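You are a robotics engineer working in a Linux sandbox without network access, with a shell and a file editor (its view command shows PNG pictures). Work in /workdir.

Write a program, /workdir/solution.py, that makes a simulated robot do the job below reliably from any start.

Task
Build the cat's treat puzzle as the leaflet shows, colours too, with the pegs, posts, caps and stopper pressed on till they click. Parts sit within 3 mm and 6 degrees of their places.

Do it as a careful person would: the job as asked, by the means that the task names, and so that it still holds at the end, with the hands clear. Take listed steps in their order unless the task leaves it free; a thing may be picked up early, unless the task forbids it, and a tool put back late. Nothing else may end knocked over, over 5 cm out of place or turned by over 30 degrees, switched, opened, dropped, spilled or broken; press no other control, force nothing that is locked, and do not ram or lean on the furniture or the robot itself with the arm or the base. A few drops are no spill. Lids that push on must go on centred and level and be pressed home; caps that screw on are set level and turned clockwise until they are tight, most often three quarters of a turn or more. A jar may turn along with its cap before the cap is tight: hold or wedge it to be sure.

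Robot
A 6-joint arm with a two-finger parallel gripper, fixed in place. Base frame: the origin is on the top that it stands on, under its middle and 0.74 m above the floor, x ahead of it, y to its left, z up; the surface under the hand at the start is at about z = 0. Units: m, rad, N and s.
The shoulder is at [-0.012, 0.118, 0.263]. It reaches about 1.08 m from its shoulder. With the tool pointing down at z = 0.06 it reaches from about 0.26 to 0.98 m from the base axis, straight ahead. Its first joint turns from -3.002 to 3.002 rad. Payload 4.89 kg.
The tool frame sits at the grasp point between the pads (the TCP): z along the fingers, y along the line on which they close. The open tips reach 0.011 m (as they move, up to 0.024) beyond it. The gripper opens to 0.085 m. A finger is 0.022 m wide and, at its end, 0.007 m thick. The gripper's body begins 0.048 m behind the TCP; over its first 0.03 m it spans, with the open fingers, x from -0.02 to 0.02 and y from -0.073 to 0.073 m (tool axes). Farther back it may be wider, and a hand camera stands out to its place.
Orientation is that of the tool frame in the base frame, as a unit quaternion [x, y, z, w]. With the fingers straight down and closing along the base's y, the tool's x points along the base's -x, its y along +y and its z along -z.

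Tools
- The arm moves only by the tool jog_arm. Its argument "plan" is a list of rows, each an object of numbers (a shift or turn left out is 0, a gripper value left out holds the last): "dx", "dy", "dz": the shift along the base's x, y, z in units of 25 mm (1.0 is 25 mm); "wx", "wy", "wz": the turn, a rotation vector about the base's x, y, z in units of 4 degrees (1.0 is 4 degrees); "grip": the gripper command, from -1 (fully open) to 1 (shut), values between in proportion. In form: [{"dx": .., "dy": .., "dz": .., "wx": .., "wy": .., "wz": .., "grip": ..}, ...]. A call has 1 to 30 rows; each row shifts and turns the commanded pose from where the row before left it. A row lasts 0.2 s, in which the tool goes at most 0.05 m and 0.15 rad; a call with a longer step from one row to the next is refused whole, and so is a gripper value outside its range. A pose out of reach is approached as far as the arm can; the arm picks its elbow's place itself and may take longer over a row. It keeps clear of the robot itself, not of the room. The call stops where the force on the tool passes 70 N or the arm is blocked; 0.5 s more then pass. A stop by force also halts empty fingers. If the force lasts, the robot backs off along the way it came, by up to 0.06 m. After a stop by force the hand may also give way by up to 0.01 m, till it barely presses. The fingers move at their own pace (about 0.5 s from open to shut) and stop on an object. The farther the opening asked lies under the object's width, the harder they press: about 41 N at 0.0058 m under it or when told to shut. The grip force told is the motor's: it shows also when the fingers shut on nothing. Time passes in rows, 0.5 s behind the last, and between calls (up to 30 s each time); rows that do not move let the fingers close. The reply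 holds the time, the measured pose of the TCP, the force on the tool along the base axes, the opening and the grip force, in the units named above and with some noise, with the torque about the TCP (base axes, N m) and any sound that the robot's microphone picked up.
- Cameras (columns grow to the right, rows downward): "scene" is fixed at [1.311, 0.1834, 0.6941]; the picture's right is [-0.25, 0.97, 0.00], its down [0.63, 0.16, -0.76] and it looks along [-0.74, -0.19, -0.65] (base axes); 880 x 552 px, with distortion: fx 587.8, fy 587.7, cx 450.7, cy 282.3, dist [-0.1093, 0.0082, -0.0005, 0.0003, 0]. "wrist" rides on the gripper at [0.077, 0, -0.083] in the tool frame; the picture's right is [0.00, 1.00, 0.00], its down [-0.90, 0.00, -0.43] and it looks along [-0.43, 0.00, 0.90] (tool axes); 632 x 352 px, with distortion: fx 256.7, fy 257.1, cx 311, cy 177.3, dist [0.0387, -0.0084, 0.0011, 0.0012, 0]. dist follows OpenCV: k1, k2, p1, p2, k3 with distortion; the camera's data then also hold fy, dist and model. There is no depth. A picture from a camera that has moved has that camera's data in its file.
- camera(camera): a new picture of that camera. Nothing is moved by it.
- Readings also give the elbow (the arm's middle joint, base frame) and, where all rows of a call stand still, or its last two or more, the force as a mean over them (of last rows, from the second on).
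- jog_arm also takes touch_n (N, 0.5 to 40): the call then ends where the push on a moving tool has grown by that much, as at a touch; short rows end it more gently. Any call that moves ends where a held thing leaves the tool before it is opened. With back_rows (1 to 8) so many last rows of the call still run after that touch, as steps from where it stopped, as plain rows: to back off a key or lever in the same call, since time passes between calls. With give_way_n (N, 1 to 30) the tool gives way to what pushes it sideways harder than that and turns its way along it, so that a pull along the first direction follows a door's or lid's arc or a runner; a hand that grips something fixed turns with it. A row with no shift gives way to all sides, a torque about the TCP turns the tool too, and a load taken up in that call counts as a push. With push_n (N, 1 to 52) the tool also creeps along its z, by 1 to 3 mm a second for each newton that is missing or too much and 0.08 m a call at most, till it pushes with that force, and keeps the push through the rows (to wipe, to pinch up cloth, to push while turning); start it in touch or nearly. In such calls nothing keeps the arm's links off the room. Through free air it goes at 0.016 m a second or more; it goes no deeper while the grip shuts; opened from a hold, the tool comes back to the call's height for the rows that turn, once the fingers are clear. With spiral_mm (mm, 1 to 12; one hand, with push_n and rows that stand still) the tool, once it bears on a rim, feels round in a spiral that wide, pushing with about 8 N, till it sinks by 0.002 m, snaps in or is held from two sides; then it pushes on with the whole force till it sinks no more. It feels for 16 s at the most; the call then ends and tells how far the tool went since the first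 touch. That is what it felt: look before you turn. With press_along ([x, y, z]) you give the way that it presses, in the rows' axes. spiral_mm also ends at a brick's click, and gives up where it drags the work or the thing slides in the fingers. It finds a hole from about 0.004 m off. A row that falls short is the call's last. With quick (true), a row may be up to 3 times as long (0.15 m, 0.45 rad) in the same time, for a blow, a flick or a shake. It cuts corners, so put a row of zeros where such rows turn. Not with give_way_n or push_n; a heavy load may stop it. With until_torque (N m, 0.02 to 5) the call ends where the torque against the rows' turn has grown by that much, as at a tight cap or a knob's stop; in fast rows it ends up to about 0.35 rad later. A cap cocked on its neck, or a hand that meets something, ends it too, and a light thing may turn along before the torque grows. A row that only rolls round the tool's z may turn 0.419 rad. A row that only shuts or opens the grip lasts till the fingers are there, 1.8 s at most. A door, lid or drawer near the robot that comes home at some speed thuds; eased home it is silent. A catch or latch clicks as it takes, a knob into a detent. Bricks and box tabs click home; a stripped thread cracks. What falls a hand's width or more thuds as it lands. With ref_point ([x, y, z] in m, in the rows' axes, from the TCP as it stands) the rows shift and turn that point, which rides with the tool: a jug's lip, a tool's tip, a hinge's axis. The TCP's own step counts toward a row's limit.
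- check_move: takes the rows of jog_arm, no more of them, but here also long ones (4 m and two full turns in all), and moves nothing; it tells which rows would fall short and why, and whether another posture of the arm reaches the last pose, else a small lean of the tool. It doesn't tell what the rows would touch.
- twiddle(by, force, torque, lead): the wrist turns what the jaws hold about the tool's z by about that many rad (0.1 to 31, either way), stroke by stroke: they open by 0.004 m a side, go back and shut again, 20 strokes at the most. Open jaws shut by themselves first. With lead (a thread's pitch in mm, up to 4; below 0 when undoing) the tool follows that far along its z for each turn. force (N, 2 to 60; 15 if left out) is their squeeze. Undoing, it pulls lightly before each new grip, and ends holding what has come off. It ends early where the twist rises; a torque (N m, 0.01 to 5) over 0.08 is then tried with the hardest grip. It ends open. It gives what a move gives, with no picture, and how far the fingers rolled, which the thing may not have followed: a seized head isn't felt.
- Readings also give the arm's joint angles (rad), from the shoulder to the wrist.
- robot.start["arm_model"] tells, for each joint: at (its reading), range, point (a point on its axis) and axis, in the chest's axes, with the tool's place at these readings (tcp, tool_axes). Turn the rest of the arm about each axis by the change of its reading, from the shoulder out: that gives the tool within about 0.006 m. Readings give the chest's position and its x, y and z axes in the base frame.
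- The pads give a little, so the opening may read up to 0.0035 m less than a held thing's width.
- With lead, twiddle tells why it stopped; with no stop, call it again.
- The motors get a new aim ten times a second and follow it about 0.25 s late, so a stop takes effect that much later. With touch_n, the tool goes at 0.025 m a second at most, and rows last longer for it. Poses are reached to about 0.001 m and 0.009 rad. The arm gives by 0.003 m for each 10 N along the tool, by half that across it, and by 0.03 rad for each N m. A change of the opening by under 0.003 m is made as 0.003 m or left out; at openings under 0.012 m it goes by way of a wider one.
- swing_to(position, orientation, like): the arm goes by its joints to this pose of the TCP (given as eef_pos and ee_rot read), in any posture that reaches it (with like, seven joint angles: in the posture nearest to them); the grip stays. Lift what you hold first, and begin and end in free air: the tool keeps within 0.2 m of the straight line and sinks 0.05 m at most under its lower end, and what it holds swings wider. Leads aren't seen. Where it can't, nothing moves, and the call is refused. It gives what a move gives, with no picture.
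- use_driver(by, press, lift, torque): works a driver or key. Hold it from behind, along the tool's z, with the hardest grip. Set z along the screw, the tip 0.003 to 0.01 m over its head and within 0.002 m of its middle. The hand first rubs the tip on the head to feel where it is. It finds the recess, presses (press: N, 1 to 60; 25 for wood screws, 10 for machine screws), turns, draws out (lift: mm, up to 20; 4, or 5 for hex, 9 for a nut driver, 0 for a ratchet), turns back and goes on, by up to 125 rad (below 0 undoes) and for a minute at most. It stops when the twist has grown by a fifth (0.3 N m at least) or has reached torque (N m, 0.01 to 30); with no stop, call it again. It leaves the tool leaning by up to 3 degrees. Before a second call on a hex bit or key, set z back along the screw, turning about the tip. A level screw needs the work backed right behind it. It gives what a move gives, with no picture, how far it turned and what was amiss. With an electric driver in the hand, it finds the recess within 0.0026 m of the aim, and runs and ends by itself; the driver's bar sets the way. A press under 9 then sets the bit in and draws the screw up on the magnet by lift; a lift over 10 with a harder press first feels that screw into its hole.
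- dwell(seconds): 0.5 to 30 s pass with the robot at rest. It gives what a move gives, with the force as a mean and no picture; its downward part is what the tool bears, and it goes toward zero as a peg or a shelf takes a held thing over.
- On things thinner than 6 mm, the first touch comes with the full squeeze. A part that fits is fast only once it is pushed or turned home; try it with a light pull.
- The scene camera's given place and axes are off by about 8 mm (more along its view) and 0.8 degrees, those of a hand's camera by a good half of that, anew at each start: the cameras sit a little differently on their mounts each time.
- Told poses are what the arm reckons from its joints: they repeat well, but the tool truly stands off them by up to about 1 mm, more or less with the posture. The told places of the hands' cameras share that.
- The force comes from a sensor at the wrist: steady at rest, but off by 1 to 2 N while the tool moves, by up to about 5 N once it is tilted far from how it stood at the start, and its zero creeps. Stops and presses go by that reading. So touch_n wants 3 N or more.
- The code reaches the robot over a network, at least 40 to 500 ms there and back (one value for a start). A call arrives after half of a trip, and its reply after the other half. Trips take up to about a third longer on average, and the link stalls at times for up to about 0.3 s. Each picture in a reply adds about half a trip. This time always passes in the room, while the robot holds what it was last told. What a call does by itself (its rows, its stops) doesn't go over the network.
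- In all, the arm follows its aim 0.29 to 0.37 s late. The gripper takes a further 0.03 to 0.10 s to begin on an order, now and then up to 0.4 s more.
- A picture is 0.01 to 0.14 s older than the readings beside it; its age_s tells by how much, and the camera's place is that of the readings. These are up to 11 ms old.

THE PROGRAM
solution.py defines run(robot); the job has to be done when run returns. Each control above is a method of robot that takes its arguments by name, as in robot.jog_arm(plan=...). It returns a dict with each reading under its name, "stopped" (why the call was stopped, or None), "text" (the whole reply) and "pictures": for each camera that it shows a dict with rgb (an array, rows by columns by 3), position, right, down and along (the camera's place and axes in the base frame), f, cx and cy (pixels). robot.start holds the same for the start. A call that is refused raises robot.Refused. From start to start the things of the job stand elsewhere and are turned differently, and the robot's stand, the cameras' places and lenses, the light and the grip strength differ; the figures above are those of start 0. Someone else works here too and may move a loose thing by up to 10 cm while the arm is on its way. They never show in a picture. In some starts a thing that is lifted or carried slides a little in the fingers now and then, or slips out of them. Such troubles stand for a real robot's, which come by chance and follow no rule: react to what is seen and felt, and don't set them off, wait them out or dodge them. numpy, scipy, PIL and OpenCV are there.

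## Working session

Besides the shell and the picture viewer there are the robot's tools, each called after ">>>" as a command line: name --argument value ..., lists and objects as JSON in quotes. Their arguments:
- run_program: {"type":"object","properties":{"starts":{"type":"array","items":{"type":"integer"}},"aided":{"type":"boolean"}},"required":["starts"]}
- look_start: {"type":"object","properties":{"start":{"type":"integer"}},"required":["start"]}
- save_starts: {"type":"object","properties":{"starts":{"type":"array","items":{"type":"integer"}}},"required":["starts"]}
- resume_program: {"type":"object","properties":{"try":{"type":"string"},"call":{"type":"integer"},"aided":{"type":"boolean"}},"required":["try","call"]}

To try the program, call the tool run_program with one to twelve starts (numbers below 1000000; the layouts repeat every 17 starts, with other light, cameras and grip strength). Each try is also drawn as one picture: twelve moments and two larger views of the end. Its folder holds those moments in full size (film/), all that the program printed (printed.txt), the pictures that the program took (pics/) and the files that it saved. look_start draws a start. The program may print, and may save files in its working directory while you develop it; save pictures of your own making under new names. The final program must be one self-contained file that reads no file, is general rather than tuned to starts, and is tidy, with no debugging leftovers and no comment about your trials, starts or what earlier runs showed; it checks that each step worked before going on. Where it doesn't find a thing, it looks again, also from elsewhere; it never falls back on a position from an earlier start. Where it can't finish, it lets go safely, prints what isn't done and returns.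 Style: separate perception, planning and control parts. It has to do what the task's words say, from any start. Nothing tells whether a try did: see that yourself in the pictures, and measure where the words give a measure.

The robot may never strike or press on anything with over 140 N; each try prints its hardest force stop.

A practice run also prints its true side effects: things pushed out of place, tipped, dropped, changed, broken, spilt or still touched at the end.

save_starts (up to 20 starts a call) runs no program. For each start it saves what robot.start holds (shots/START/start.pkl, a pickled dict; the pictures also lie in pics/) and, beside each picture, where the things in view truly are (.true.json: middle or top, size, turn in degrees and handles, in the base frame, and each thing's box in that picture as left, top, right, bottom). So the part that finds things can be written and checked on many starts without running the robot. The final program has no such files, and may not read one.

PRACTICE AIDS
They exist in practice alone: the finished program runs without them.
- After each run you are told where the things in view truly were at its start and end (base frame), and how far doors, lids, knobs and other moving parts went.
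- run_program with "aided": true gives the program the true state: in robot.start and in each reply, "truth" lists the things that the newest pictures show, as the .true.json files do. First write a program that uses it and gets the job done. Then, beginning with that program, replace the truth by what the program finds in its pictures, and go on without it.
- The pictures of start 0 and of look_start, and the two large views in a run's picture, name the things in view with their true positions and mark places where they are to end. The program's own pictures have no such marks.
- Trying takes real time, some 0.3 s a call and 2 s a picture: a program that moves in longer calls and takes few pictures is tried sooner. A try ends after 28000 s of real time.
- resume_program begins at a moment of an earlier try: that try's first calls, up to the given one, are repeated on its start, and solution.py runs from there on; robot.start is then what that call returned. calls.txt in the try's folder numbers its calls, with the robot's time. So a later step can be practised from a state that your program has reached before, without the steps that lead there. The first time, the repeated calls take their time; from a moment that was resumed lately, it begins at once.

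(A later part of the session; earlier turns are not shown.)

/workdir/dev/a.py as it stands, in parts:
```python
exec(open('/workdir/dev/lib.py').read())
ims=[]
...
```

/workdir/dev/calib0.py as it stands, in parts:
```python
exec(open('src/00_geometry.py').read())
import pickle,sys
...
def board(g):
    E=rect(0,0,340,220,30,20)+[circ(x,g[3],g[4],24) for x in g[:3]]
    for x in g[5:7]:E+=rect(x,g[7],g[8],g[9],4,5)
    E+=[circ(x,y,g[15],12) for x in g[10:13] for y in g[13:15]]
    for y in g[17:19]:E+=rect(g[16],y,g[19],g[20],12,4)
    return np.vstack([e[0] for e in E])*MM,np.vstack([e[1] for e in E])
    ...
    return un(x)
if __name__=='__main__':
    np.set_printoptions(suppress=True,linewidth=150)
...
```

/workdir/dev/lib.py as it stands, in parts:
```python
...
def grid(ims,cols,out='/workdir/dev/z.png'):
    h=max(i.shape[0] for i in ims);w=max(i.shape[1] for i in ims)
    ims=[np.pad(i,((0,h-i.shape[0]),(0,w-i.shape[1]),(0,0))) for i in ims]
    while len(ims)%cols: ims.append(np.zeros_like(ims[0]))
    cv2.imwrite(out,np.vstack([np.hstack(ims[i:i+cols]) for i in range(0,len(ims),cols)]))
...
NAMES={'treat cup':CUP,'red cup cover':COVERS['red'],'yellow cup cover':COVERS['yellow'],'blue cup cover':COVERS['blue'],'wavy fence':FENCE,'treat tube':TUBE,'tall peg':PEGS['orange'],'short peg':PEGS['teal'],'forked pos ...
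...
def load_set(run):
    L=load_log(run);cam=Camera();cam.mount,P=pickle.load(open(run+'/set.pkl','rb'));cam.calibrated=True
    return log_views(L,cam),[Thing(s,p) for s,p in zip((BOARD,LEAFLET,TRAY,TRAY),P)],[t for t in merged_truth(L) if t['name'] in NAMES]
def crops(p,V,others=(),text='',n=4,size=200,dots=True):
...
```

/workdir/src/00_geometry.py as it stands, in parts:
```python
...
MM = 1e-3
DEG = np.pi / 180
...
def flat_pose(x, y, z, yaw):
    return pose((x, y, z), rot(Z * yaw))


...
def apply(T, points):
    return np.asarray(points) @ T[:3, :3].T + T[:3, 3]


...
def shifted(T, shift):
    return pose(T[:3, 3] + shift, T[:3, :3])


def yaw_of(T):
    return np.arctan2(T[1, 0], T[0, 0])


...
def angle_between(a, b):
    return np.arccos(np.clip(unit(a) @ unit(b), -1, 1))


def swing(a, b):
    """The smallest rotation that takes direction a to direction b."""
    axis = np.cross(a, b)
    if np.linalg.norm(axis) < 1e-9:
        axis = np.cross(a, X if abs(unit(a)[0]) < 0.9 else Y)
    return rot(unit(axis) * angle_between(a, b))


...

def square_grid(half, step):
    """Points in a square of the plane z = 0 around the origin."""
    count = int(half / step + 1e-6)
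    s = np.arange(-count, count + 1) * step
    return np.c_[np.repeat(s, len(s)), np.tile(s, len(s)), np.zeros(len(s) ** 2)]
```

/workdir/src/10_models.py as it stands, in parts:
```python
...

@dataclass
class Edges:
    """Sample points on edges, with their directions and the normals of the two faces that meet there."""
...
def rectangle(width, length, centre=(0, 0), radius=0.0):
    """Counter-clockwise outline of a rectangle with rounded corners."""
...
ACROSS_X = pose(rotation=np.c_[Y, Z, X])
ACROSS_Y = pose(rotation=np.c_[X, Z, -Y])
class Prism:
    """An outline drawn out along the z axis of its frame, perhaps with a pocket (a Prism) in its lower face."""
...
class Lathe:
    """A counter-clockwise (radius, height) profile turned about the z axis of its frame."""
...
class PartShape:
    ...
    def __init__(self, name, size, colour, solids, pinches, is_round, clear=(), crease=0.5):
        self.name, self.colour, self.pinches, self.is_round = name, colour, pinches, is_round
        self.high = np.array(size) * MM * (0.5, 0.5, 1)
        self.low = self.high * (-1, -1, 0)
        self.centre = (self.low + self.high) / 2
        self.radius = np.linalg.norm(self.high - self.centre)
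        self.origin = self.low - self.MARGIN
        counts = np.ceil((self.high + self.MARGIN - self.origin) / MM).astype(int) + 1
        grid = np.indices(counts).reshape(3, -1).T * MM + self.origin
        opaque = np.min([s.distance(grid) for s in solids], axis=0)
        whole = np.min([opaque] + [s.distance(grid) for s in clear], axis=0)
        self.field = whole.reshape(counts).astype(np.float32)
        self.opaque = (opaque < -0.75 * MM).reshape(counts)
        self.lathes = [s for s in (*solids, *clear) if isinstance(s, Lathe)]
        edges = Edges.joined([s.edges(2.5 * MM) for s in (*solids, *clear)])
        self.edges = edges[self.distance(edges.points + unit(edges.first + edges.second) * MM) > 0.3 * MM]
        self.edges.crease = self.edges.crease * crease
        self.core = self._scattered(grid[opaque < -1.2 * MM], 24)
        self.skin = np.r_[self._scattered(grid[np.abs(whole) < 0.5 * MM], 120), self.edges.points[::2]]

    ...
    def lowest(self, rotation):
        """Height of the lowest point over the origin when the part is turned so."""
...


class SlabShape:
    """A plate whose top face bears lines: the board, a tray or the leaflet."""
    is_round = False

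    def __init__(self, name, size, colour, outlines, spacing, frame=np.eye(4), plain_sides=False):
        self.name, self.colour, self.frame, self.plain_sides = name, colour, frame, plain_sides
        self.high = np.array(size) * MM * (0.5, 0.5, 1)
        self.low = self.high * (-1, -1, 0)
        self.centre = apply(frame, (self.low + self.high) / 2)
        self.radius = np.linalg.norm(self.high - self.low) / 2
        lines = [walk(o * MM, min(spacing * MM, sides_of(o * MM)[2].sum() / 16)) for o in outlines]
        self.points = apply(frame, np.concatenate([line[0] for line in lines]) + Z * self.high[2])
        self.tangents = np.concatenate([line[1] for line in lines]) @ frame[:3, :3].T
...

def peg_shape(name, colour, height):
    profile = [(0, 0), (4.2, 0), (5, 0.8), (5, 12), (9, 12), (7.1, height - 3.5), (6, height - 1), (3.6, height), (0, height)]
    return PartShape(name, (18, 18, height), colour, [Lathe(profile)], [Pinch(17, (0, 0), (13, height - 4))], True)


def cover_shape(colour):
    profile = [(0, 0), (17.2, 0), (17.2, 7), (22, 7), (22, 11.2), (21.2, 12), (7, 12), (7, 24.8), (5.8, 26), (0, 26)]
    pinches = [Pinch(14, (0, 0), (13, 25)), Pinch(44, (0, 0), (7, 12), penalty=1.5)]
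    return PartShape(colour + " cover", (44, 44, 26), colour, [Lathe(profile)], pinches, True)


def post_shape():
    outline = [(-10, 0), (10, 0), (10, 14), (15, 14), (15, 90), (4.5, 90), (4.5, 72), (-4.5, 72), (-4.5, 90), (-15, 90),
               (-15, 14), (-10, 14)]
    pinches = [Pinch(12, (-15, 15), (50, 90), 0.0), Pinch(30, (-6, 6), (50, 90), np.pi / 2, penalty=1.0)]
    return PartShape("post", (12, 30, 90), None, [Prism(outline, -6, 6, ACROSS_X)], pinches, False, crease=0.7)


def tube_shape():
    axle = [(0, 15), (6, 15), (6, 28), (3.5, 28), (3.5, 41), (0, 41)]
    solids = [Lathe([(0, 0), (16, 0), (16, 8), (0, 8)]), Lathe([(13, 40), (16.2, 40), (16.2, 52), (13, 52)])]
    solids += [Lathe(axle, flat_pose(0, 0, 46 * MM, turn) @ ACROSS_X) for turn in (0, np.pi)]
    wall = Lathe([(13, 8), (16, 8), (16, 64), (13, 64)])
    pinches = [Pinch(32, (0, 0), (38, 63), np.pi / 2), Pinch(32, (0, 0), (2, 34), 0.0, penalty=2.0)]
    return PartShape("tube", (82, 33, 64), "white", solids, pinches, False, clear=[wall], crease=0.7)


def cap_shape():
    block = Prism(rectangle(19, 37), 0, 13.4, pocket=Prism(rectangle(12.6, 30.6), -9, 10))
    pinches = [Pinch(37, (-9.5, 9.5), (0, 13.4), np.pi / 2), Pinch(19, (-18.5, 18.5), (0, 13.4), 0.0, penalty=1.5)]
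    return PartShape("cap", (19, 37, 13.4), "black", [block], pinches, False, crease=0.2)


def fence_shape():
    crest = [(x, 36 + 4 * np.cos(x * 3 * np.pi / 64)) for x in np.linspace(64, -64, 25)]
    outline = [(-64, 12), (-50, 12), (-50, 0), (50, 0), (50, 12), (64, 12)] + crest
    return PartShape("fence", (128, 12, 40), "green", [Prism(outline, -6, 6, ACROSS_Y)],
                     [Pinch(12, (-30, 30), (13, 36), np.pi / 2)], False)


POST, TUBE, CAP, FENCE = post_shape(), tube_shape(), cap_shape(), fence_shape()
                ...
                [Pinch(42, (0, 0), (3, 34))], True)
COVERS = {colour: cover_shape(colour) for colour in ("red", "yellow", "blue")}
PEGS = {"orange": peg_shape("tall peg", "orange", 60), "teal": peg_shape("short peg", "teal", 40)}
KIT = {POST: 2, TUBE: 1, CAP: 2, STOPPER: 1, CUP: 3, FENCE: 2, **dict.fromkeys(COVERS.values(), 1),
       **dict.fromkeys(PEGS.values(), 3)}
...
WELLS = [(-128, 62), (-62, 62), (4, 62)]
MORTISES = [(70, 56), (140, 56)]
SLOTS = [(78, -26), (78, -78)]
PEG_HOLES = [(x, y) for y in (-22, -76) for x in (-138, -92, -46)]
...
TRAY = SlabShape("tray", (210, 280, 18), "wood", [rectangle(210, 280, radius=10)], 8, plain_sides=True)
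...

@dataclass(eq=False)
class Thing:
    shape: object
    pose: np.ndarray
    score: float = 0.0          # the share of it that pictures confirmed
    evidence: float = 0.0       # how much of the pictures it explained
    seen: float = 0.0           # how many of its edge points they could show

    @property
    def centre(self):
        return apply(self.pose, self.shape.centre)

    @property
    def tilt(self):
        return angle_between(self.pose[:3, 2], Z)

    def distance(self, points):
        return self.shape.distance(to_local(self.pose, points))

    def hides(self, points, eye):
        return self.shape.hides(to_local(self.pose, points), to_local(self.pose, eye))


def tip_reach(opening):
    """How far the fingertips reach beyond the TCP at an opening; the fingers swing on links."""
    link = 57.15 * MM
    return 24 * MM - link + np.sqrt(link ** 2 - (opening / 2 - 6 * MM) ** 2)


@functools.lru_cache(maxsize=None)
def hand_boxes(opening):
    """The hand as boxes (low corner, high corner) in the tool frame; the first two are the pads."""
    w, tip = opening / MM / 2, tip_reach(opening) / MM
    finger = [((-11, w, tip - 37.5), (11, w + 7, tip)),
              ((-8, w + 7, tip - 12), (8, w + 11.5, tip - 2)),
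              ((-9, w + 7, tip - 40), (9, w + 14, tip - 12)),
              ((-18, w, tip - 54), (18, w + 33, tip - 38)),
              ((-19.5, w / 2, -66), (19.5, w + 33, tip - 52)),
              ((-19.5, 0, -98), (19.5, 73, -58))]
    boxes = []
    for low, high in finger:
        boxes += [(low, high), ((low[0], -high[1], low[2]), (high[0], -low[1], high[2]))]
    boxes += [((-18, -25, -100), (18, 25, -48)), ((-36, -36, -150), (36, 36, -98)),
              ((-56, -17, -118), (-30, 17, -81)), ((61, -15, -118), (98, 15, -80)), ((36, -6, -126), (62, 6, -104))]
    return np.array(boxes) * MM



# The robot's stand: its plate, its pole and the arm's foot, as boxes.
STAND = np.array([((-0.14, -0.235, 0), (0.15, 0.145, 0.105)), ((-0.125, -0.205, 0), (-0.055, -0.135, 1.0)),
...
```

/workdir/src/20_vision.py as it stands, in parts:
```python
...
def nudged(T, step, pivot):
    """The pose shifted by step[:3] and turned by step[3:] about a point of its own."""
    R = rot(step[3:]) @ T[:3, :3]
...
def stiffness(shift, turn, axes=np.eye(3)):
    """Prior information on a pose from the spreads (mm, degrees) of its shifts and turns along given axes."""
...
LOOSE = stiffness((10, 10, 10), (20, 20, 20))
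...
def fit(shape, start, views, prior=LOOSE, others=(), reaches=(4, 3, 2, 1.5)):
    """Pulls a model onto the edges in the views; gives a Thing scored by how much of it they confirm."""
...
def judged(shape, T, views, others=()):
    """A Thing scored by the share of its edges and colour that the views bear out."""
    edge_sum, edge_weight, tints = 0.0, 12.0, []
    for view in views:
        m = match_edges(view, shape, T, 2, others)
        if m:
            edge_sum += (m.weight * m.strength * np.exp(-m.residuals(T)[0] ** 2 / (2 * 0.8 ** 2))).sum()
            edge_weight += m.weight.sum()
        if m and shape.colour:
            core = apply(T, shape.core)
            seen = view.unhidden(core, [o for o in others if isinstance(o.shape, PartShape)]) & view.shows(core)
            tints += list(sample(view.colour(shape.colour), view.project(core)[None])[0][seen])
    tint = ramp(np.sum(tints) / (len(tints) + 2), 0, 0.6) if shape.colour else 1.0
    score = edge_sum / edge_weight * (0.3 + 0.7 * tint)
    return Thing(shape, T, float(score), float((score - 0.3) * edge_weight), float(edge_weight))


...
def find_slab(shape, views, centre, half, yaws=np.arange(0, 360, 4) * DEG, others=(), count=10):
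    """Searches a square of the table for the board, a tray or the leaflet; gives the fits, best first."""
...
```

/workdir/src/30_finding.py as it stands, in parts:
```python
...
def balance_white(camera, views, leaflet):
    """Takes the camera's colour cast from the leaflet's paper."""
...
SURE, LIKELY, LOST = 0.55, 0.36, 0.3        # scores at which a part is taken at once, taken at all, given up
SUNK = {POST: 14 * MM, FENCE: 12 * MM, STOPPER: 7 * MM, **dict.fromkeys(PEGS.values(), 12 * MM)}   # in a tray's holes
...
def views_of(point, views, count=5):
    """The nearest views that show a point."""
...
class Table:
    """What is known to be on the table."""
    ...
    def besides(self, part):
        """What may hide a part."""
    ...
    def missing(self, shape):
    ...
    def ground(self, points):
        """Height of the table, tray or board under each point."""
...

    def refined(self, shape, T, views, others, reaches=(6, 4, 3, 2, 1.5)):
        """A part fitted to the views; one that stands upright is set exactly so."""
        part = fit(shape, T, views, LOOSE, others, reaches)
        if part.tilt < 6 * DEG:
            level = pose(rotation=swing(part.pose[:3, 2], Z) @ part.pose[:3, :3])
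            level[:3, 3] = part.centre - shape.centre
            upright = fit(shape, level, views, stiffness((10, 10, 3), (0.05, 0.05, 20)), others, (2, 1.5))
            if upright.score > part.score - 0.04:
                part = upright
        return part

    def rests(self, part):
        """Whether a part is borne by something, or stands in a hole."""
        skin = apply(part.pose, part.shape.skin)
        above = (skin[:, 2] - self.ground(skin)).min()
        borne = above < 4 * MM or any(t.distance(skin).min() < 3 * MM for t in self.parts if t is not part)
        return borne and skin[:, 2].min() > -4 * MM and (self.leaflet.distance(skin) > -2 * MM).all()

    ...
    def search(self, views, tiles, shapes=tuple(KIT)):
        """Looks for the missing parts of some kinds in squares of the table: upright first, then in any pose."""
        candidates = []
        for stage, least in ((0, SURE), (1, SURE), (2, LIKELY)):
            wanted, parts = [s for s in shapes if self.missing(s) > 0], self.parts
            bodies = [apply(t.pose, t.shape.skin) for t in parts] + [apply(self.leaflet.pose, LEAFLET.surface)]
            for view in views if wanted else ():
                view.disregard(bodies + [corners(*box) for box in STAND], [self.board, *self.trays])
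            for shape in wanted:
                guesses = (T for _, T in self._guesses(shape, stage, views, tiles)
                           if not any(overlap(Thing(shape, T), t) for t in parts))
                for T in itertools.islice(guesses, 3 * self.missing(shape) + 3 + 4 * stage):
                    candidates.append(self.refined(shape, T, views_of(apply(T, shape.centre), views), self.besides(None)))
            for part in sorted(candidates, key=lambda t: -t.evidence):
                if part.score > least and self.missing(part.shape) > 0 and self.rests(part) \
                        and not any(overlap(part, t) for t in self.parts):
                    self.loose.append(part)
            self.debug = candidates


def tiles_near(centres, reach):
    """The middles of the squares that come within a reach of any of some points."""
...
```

View /workdir/dev/z.png

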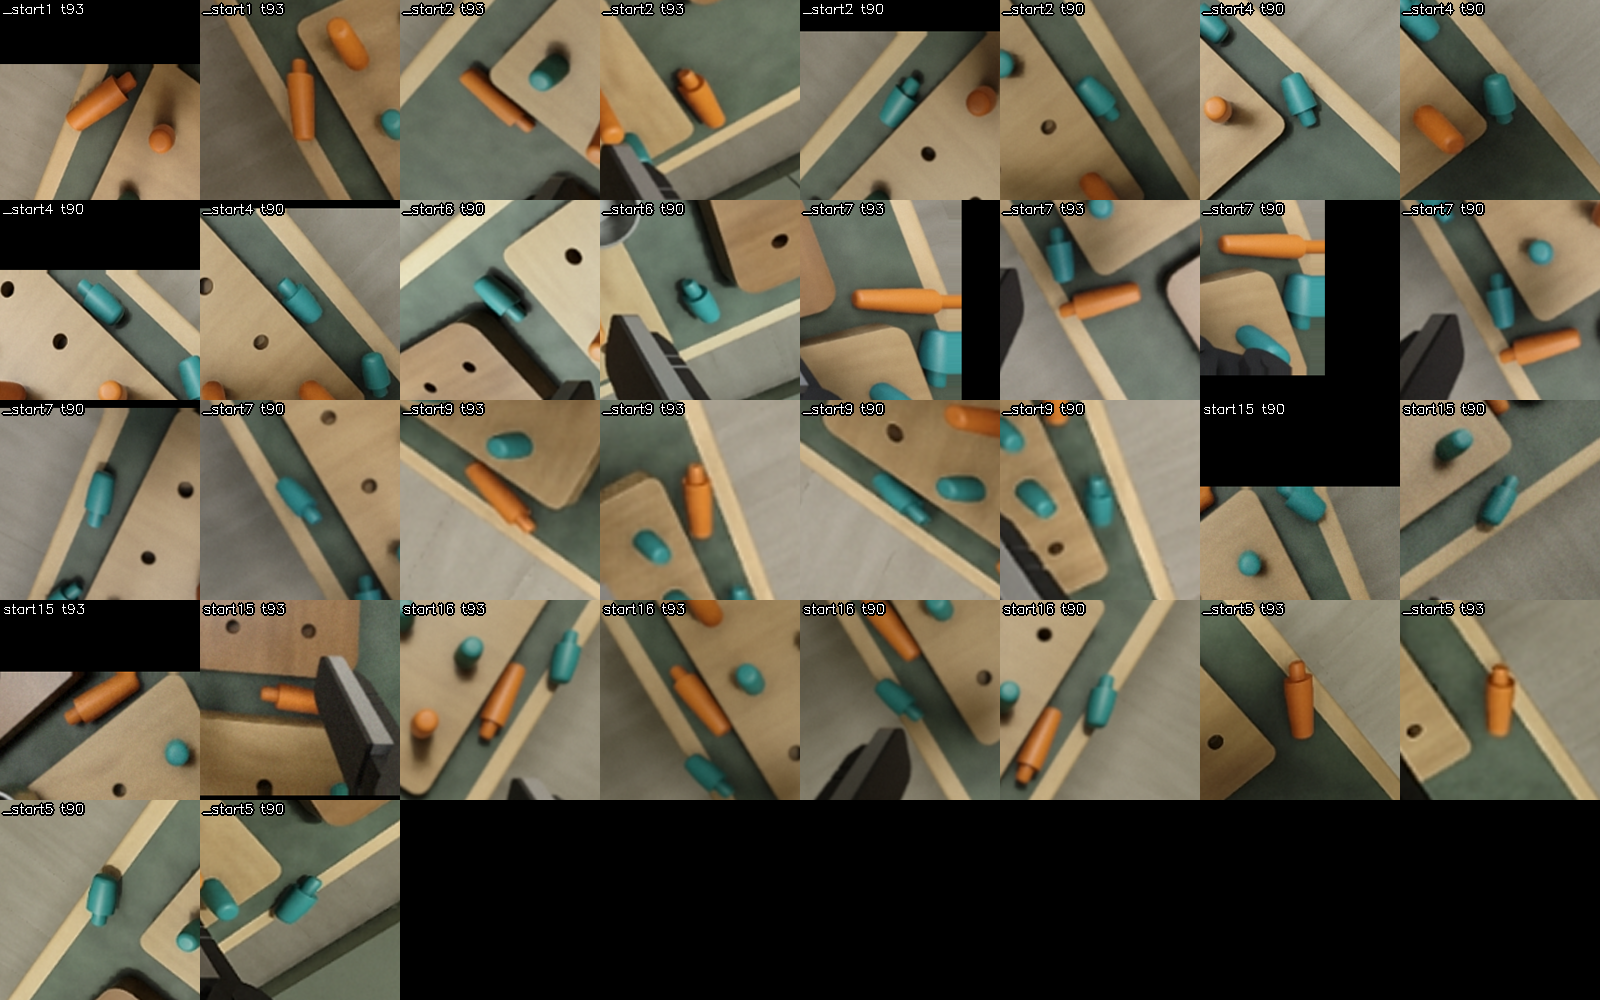

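```bash
cd /workdir && export OMP_NUM_THREADS=1 && cp -r src dev/src_bak1 && python - <<'E'
import re
p='src/10_models.py';s=open(p).read()
a=s.index('@dataclass\nclass Pinch:');b=s.index('        self.high = np.array(size) * MM * (0.5, 0.5, 1)\n        self.low = self.high * (-1, -1, 0)\n        self.centre = (self.low')
s=s[:a]+'''@dataclass(eq=False)
class Pinch:
    """A place where the pads can hold a part: a patch in the plane midway between them (mm)."""
    line: np.ndarray            # along which the pads close
    width: float
    low: tuple                  # the patch's corners
    high: tuple
    penalty: float = 0.0


class PartShape:
    """A loose part: its solids, colour and symmetry, the ways to hold it and the tilts (degrees) to put it down in."""
    MARGIN = 8 * MM

    def __init__(self, name, size, colour, solids, pinches, is_round, tilts, clear=(), crease=0.5, clarity=1.0):
        self.name, self.colour, self.pinches, self.is_round = name, colour, pinches, is_round
        self.tilts, self.clarity = tilts, clarity
        self.spins = [flat_pose(0, 0, 0, turn * DEG) for turn in range(0, 360, 15 if is_round else 180)]
'''+s[b:]
s=s.replace('''    is_round = False

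    def __init__(self, name, size, colour, outlines''','''    is_round, clarity = False, 1.0

    def __init__(self, name, size, colour, outlines''')
a=s.index('def peg_shape');b=s.index('COVERS = {')
s=s[:a]+'''def peg_shape(name, colour, height):
    profile = [(0, 0), (4.2, 0), (5, 0.8), (5, 12), (9, 12), (7.1, height - 3.5), (6, height - 1), (3.6, height), (0, height)]
    pinches = [Pinch(Y, 18, (0, 0, 13), (0, 0, height - 4))]
    pinches += [Pinch(line, height, (-3, -3, height / 2), (3, 3, height / 2), 1.0) for line in (Z, -Z)]
    return PartShape(name, (18, 18, height), colour, [Lathe(profile)], pinches, True, (90,))


def cover_shape(colour):
    profile = [(0, 0), (17.2, 0), (17.2, 7), (22, 7), (22, 11.2), (21.2, 12), (7, 12), (7, 24.8), (5.8, 26), (0, 26)]
    pinches = [Pinch(Y, 14, (0, 0, 13), (0, 0, 25)), Pinch(Y, 44, (0, 0, 7), (0, 0, 12), 2.5)]
    return PartShape(colour + " cover", (44, 44, 26), colour, [Lathe(profile)], pinches, True, (0, 25, 50, 135))


def post_shape():
    outline = [(-10, 0), (10, 0), (10, 14), (15, 14), (15, 90), (4.5, 90), (4.5, 72), (-4.5, 72), (-4.5, 90), (-15, 90),
               (-15, 14), (-10, 14)]
    pinches = [Pinch(X, 12, (0, -15, 45), (0, 15, 74)), Pinch(Y, 30, (-6, 0, 45), (6, 0, 85), 1.0)]
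    return PartShape("post", (12, 30, 90), None, [Prism(outline, -6, 6, ACROSS_X)], pinches, False, (0, 90), crease=0.7)


def tube_shape():
    axle = [(0, 15), (6, 15), (6, 28), (3.5, 28), (3.5, 41), (0, 41)]
    solids = [Lathe([(0, 0), (16, 0), (16, 8), (0, 8)]), Lathe([(13, 40), (16.2, 40), (16.2, 52), (13, 52)])]
    solids += [Lathe(axle, flat_pose(0, 0, 46 * MM, turn) @ ACROSS_X) for turn in (0, np.pi)]
    wall = Lathe([(13, 8), (16, 8), (16, 64), (13, 64)])
    pinches = [Pinch(Y, 32.4, (0, 0, 38), (0, 0, 63)), Pinch(X, 32.4, (0, 0, 2), (0, 0, 34), 2.0),
               Pinch(X, 32.4, (0, 0, 54), (0, 0, 63), 2.0)]
    return PartShape("tube", (82, 33, 64), "white", solids, pinches, False, (0, 20, 90), [wall], crease=0.7, clarity=0.8)


def cap_shape():
    block = Prism(rectangle(19, 37), 0, 13.4, pocket=Prism(rectangle(12.6, 30.6), -9, 10))
    pinches = [Pinch(Y, 37, (-9.5, 0, 0), (9.5, 0, 13.4)), Pinch(X, 19, (0, -18.5, 0), (0, 18.5, 13.4), 1.5)]
    return PartShape("cap", (19, 37, 13.4), "black", [block], pinches, False, (0, 25, 90), crease=0.2)


def fence_shape():
    crest = [(x, 36 + 4 * np.cos(x * 3 * np.pi / 64)) for x in np.linspace(64, -64, 25)]
    outline = [(-64, 12), (-50, 12), (-50, 0), (50, 0), (50, 12), (64, 12)] + crest
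    return PartShape("fence", (128, 12, 40), "green", [Prism(outline, -6, 6, ACROSS_Y)],
                     [Pinch(Y, 12, (-30, 0, 13), (30, 0, 36))], False, (0,))


POST, TUBE, CAP, FENCE = post_shape(), tube_shape(), cap_shape(), fence_shape()
STOPPER = PartShape("stopper", (32, 32, 17), "purple",
                    [Lathe([(0, 0), (12.6, 0), (12.6, 7), (16, 7), (16, 15.8), (14.8, 17), (0, 17)])],
                    [Pinch(Y, 32, (0, 0, 7), (0, 0, 16))], True, (0, 25, 50, 70))
CUP = PartShape("cup", (42, 42, 34), None, [Lathe([(0, 0), (20.7, 0), (21, 34), (18.3, 34), (18.3, 3), (0, 3)])],
                [Pinch(Y, 42, (0, 0, 3), (0, 0, 34))], True, (0, 25, 90), crease=0.8, clarity=0.9)
'''+s[s.index('COVERS = {'):]
s=s.replace('''@dataclass(eq=False)
class Thing:''','''@dataclass(eq=False)
class Place:
    """Where a part belongs on the board."""
    shape: PartShape
    spot: tuple                 # its foot when it is home, mm
    depth: float                # how far it goes in, mm
    clicks: bool = False
    bases: tuple = ()           # the places of the parts that it sits on

    @property
    def pose(self):
        return pose(np.array(self.spot) * MM)

    def __str__(self):
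        return f"the {self.shape.name} at ({self.spot[0]}, {self.spot[1]}) mm on the board"


def leaflet_steps(cover_colours, peg_colours):
    """The places in the order of the leaflet's steps; within a step the order is free."""
    posts = [Place(POST, (*xy, 8), 14, True) for xy in MORTISES]
    tube = Place(TUBE, (*SPINNER, 37.3), 21, False, tuple(posts))
    caps = [Place(CAP, (*post.spot[:2], 88), 10, True, (post, tube)) for post in posts]
    cups = [Place(CUP, (*xy, 10), 12) for xy in WELLS]
    return [posts, [tube], caps, [Place(STOPPER, (*SPINNER, 94.3), 7, True, (tube,))], cups,
            [Place(COVERS[colour], (*cup.spot[:2], 37), 7, False, (cup,)) for colour, cup in zip(cover_colours, cups)],
            [Place(FENCE, (*xy, 10), 12) for xy in SLOTS],
            [Place(PEGS[colour], (*xy, 10), 12, True) for colour, xy in zip(peg_colours, PEG_HOLES)]]


@dataclass(eq=False)
class Thing:''')
s=s.replace("MORTISES = [(70, 56), (140, 56)]\n","MORTISES, SPINNER = [(70, 56), (140, 56)], (105, 56)\n")
s=s.replace("    return np.array(boxes) * MM\n\n\n\n","    return np.array(boxes) * MM\n\n\n")
open(p,'w').write(s)
p='src/00_geometry.py';s=open(p).read();s=s.replace("\n\n\n\ndef square_grid","\n\n\ndef square_grid");s=s.rstrip('\n')+"\n\n";open(p,'w').write(s)
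p='src/20_vision.py';s=open(p).read()
s=s.replace("score = edge_sum / edge_weight * (0.3 + 0.7 * tint)","score = edge_sum / edge_weight * (0.3 + 0.7 * tint) / shape.clarity")
open(p,'w').write(s)

p='src/30_finding.py';s=open(p).read()
a=s.index('    def refined(');b=s.index('    def rests(')
s=s[:a]+'''    def settled(self, shape, T, views, others, reaches=(6, 4, 3, 2, 1.5)):
        """A part fitted to the views; one that nearly stands on the ground or in a hole is set exactly so."""
        part = fit(shape, T, views, LOOSE, others, reaches)
        up = Z * np.sign(part.pose[2, 2])
        if angle_between(part.pose[:3, 2], up) > 10 * DEG:
            return part
        R = swing(part.pose[:3, 2], up) @ part.pose[:3, :3]
        level = pose(part.centre - R @ shape.centre, R)
        drops = level[2, 3] + shape.lowest(R) - self.ground(part.centre[None])[0] + np.array([0, SUNK.get(shape, 0)])
        drop = drops[np.abs(drops).argmin()]
        if abs(drop) > 6 * MM:
            return part
        standing = fit(shape, shifted(level, -drop * Z), views, stiffness((10, 10, 0.15), (0.05, 0.05, 20)), others, (4, 3, 2, 1.5))
        return standing if standing.score > part.score - 0.06 or abs(drop) < 2 * MM and part.tilt < 4 * DEG else part

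    def refined(self, shape, T, views, others):
        """The best fit of a part near a pose, or turned over from it."""
        part = self.settled(shape, T, views, others)
        if shape not in (CUP, CAP) or part.score < LOST:
            return part
        turns = [X * np.pi] + ([Y * np.pi / 2, Y * -np.pi / 2] if shape is CAP else [])
        fits = [part] + [self.settled(shape, nudged(part.pose, np.r_[0, 0, 0, part.pose[:3, :3] @ turn], shape.centre), views, others, (3, 2, 1.5))
                         for turn in turns]
        return max(fits, key=lambda t: t.evidence * (1 - 0.03 * t.tilt))

'''+s[b:]
s=s.replace("            self.debug = candidates\n","")
open(p,'w').write(s)
E
cat > dev/t_find.py <<'E'
exec(open('/workdir/dev/lib.py').read())
def table_of(run):
    V,S,T=load_set(run);tb=Table();tb.board,tb.leaflet=S[:2]
    balance_white(V[0].camera,V,S[1])
    if run.endswith('012_start2'): V=V[4:]
    tb.trays=[find_slab(TRAY,views_of(t.centre,V,6),t.centre,.02,yaw_of(t.pose)+np.arange(-4,5,4)*DEG,count=3)[0] for t in S[2:]]
    return V,tb,T
def report(tb,T):
    out=[];used=set();dz=[]
    for t in T:
        sh=NAMES[t['name']];c=[p for p in tb.loose if p.shape is sh]
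        p=min(c,key=lambda p:np.linalg.norm(p.centre-t['centre'])) if c else None
        e=np.linalg.norm(p.centre-t['centre'])*1e3 if p else 999
        if e<15: used.add(id(p));dz.append((p.centre-t['centre'])*1e3)
        out.append((e+abs(p.tilt/DEG-t['tilt'])/3 if p else e,f"{sh.name}:{e:.1f}mm/{abs(p.tilt/DEG-t['tilt']):.0f}d/{p.score:.2f}" if e<15 else f"MISS {sh.name} t{t['tilt']}"))
    print('   median err %.1f'%np.median([e for e,_ in out]),np.mean(dz,0),' '.join(s for e,s in sorted(out)[::-1][:4]),'| min score',min((round(p.score,2),p.shape.name) for p in tb.loose if id(p) in used))
    print('   other',' '.join(f"{p.shape.name}:{p.score:.2f},t{p.tilt/DEG:.0f},z{apply(p.pose,p.shape.skin)[:,2].min()*1e3:.0f}" for p in tb.loose if id(p) not in used),'missing',[s.name for s in KIT if tb.missing(s)>0])
if __name__=='__main__':
  ims=[]
  for run in sys.argv[1:]:
    V,tb,T=table_of(run);t0=time.time()
    tiles=tiles_near([apply(s.pose,(x,y,0)) for s in [tb.board]+tb.trays for x in (-.07,.07) for y in (-.08,.08)],.15)
    tb.search(V,tiles);print(run,len(tiles),'%.1fs'%(time.time()-t0));report(tb,T)
    pickle.dump([(p.shape.name,p.pose) for p in tb.loose],open(run+'/found.pkl','wb'))
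    for p in tb.loose:
        if p.score<.58 or (p.tilt>.1 and 'peg' not in p.shape.name): ims+=crops(p,V,tb.besides(p),f'{run[-7:]} {p.shape.name} {p.score:.2f} t{p.tilt/DEG:.0f}')
  if ims: grid(ims,8,'/workdir/dev/z%s.png'%os.environ.get('TAG',''))
E
(TAG=1 python dev/t_find.py runs/012_start{13,15,16} > /tmp/a1 2>&1 &  TAG=2 python dev/t_find.py runs/012_start{2,4,7} > /tmp/a2 2>&1; wait); cat /tmp/a1 /tmp/a2
```

```text
runs/012_start13 95 33.7s
   median err 1.3 [-0.08 -1.23 -0.3 ] tube:2.3mm/0d/0.76 fence:1.7mm/0d/0.90 fence:1.7mm/0d/0.85 short peg:1.4mm/0d/0.80 | min score (0.71, 'yellow cover')
   other post:0.74,t0,z4 post:0.69,t0,z4 cap:0.78,t0,z18 cap:0.74,t0,z18 stopper:0.86,t0,z11 missing []
runs/012_start15 96 23.4s
   median err 1.0 [ 0.33 -0.54 -0.51] fence:1.5mm/0d/0.80 fence:1.3mm/0d/0.88 tube:1.2mm/0d/0.67 short peg:0.7mm/2d/0.72 | min score (0.67, 'tube')
   other post:0.69,t0,z3 post:0.66,t0,z3 cap:0.61,t180,z-0 stopper:0.75,t0,z10 cap:0.66,t0,z17 missing []
runs/012_start16 96 18.9s
   median err 0.7 [-0.01 -0.39 -0.36] blue cover:1.0mm/1d/0.72 tube:1.4mm/0d/0.59 short peg:0.9mm/1d/0.67 fence:1.2mm/0d/0.85 | min score (0.56, 'cup')
   other post:0.63,t0,z4 post:0.61,t0,z4 stopper:0.77,t0,z11 cap:0.70,t4,z15 cap:0.65,t0,z18 missing []
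runs/012_start2 94 18.3s
   median err 1.2 [ 0.9   0.54 -0.67] short peg:1.7mm/4d/0.69 tall peg:1.4mm/2d/0.71 blue cover:1.9mm/0d/0.69 yellow cover:1.5mm/0d/0.73 | min score (0.68, 'tube')
   other post:0.64,t0,z3 post:0.65,t0,z3 cap:0.69,t0,z17 stopper:0.82,t0,z10 cap:0.69,t0,z17 missing []
runs/012_start4 95 19.5s
   median err 1.5 [ 0.15  0.6  -1.12] fence:1.8mm/0d/0.82 short peg:1.1mm/2d/0.78 tall peg:1.6mm/0d/0.90 tall peg:1.6mm/0d/0.88 | min score (0.68, 'short peg')
   other post:0.71,t0,z3 post:0.72,t0,z3 cap:0.81,t0,z17 cap:0.81,t0,z17 stopper:0.87,t0,z10 missing []
runs/012_start7 93 20.1s
   median err 0.8 [ 0.23 -0.54 -0.02] short peg:0.9mm/2d/0.71 tall peg:0.9mm/2d/0.77 short peg:0.6mm/1d/0.73 fence:0.9mm/0d/0.83 | min score (0.62, 'cup')
   other post:0.62,t0,z4 post:0.65,t0,z4 cap:0.65,t0,z18 cap:0.66,t0,z18 stopper:0.81,t0,z11 missing []
```

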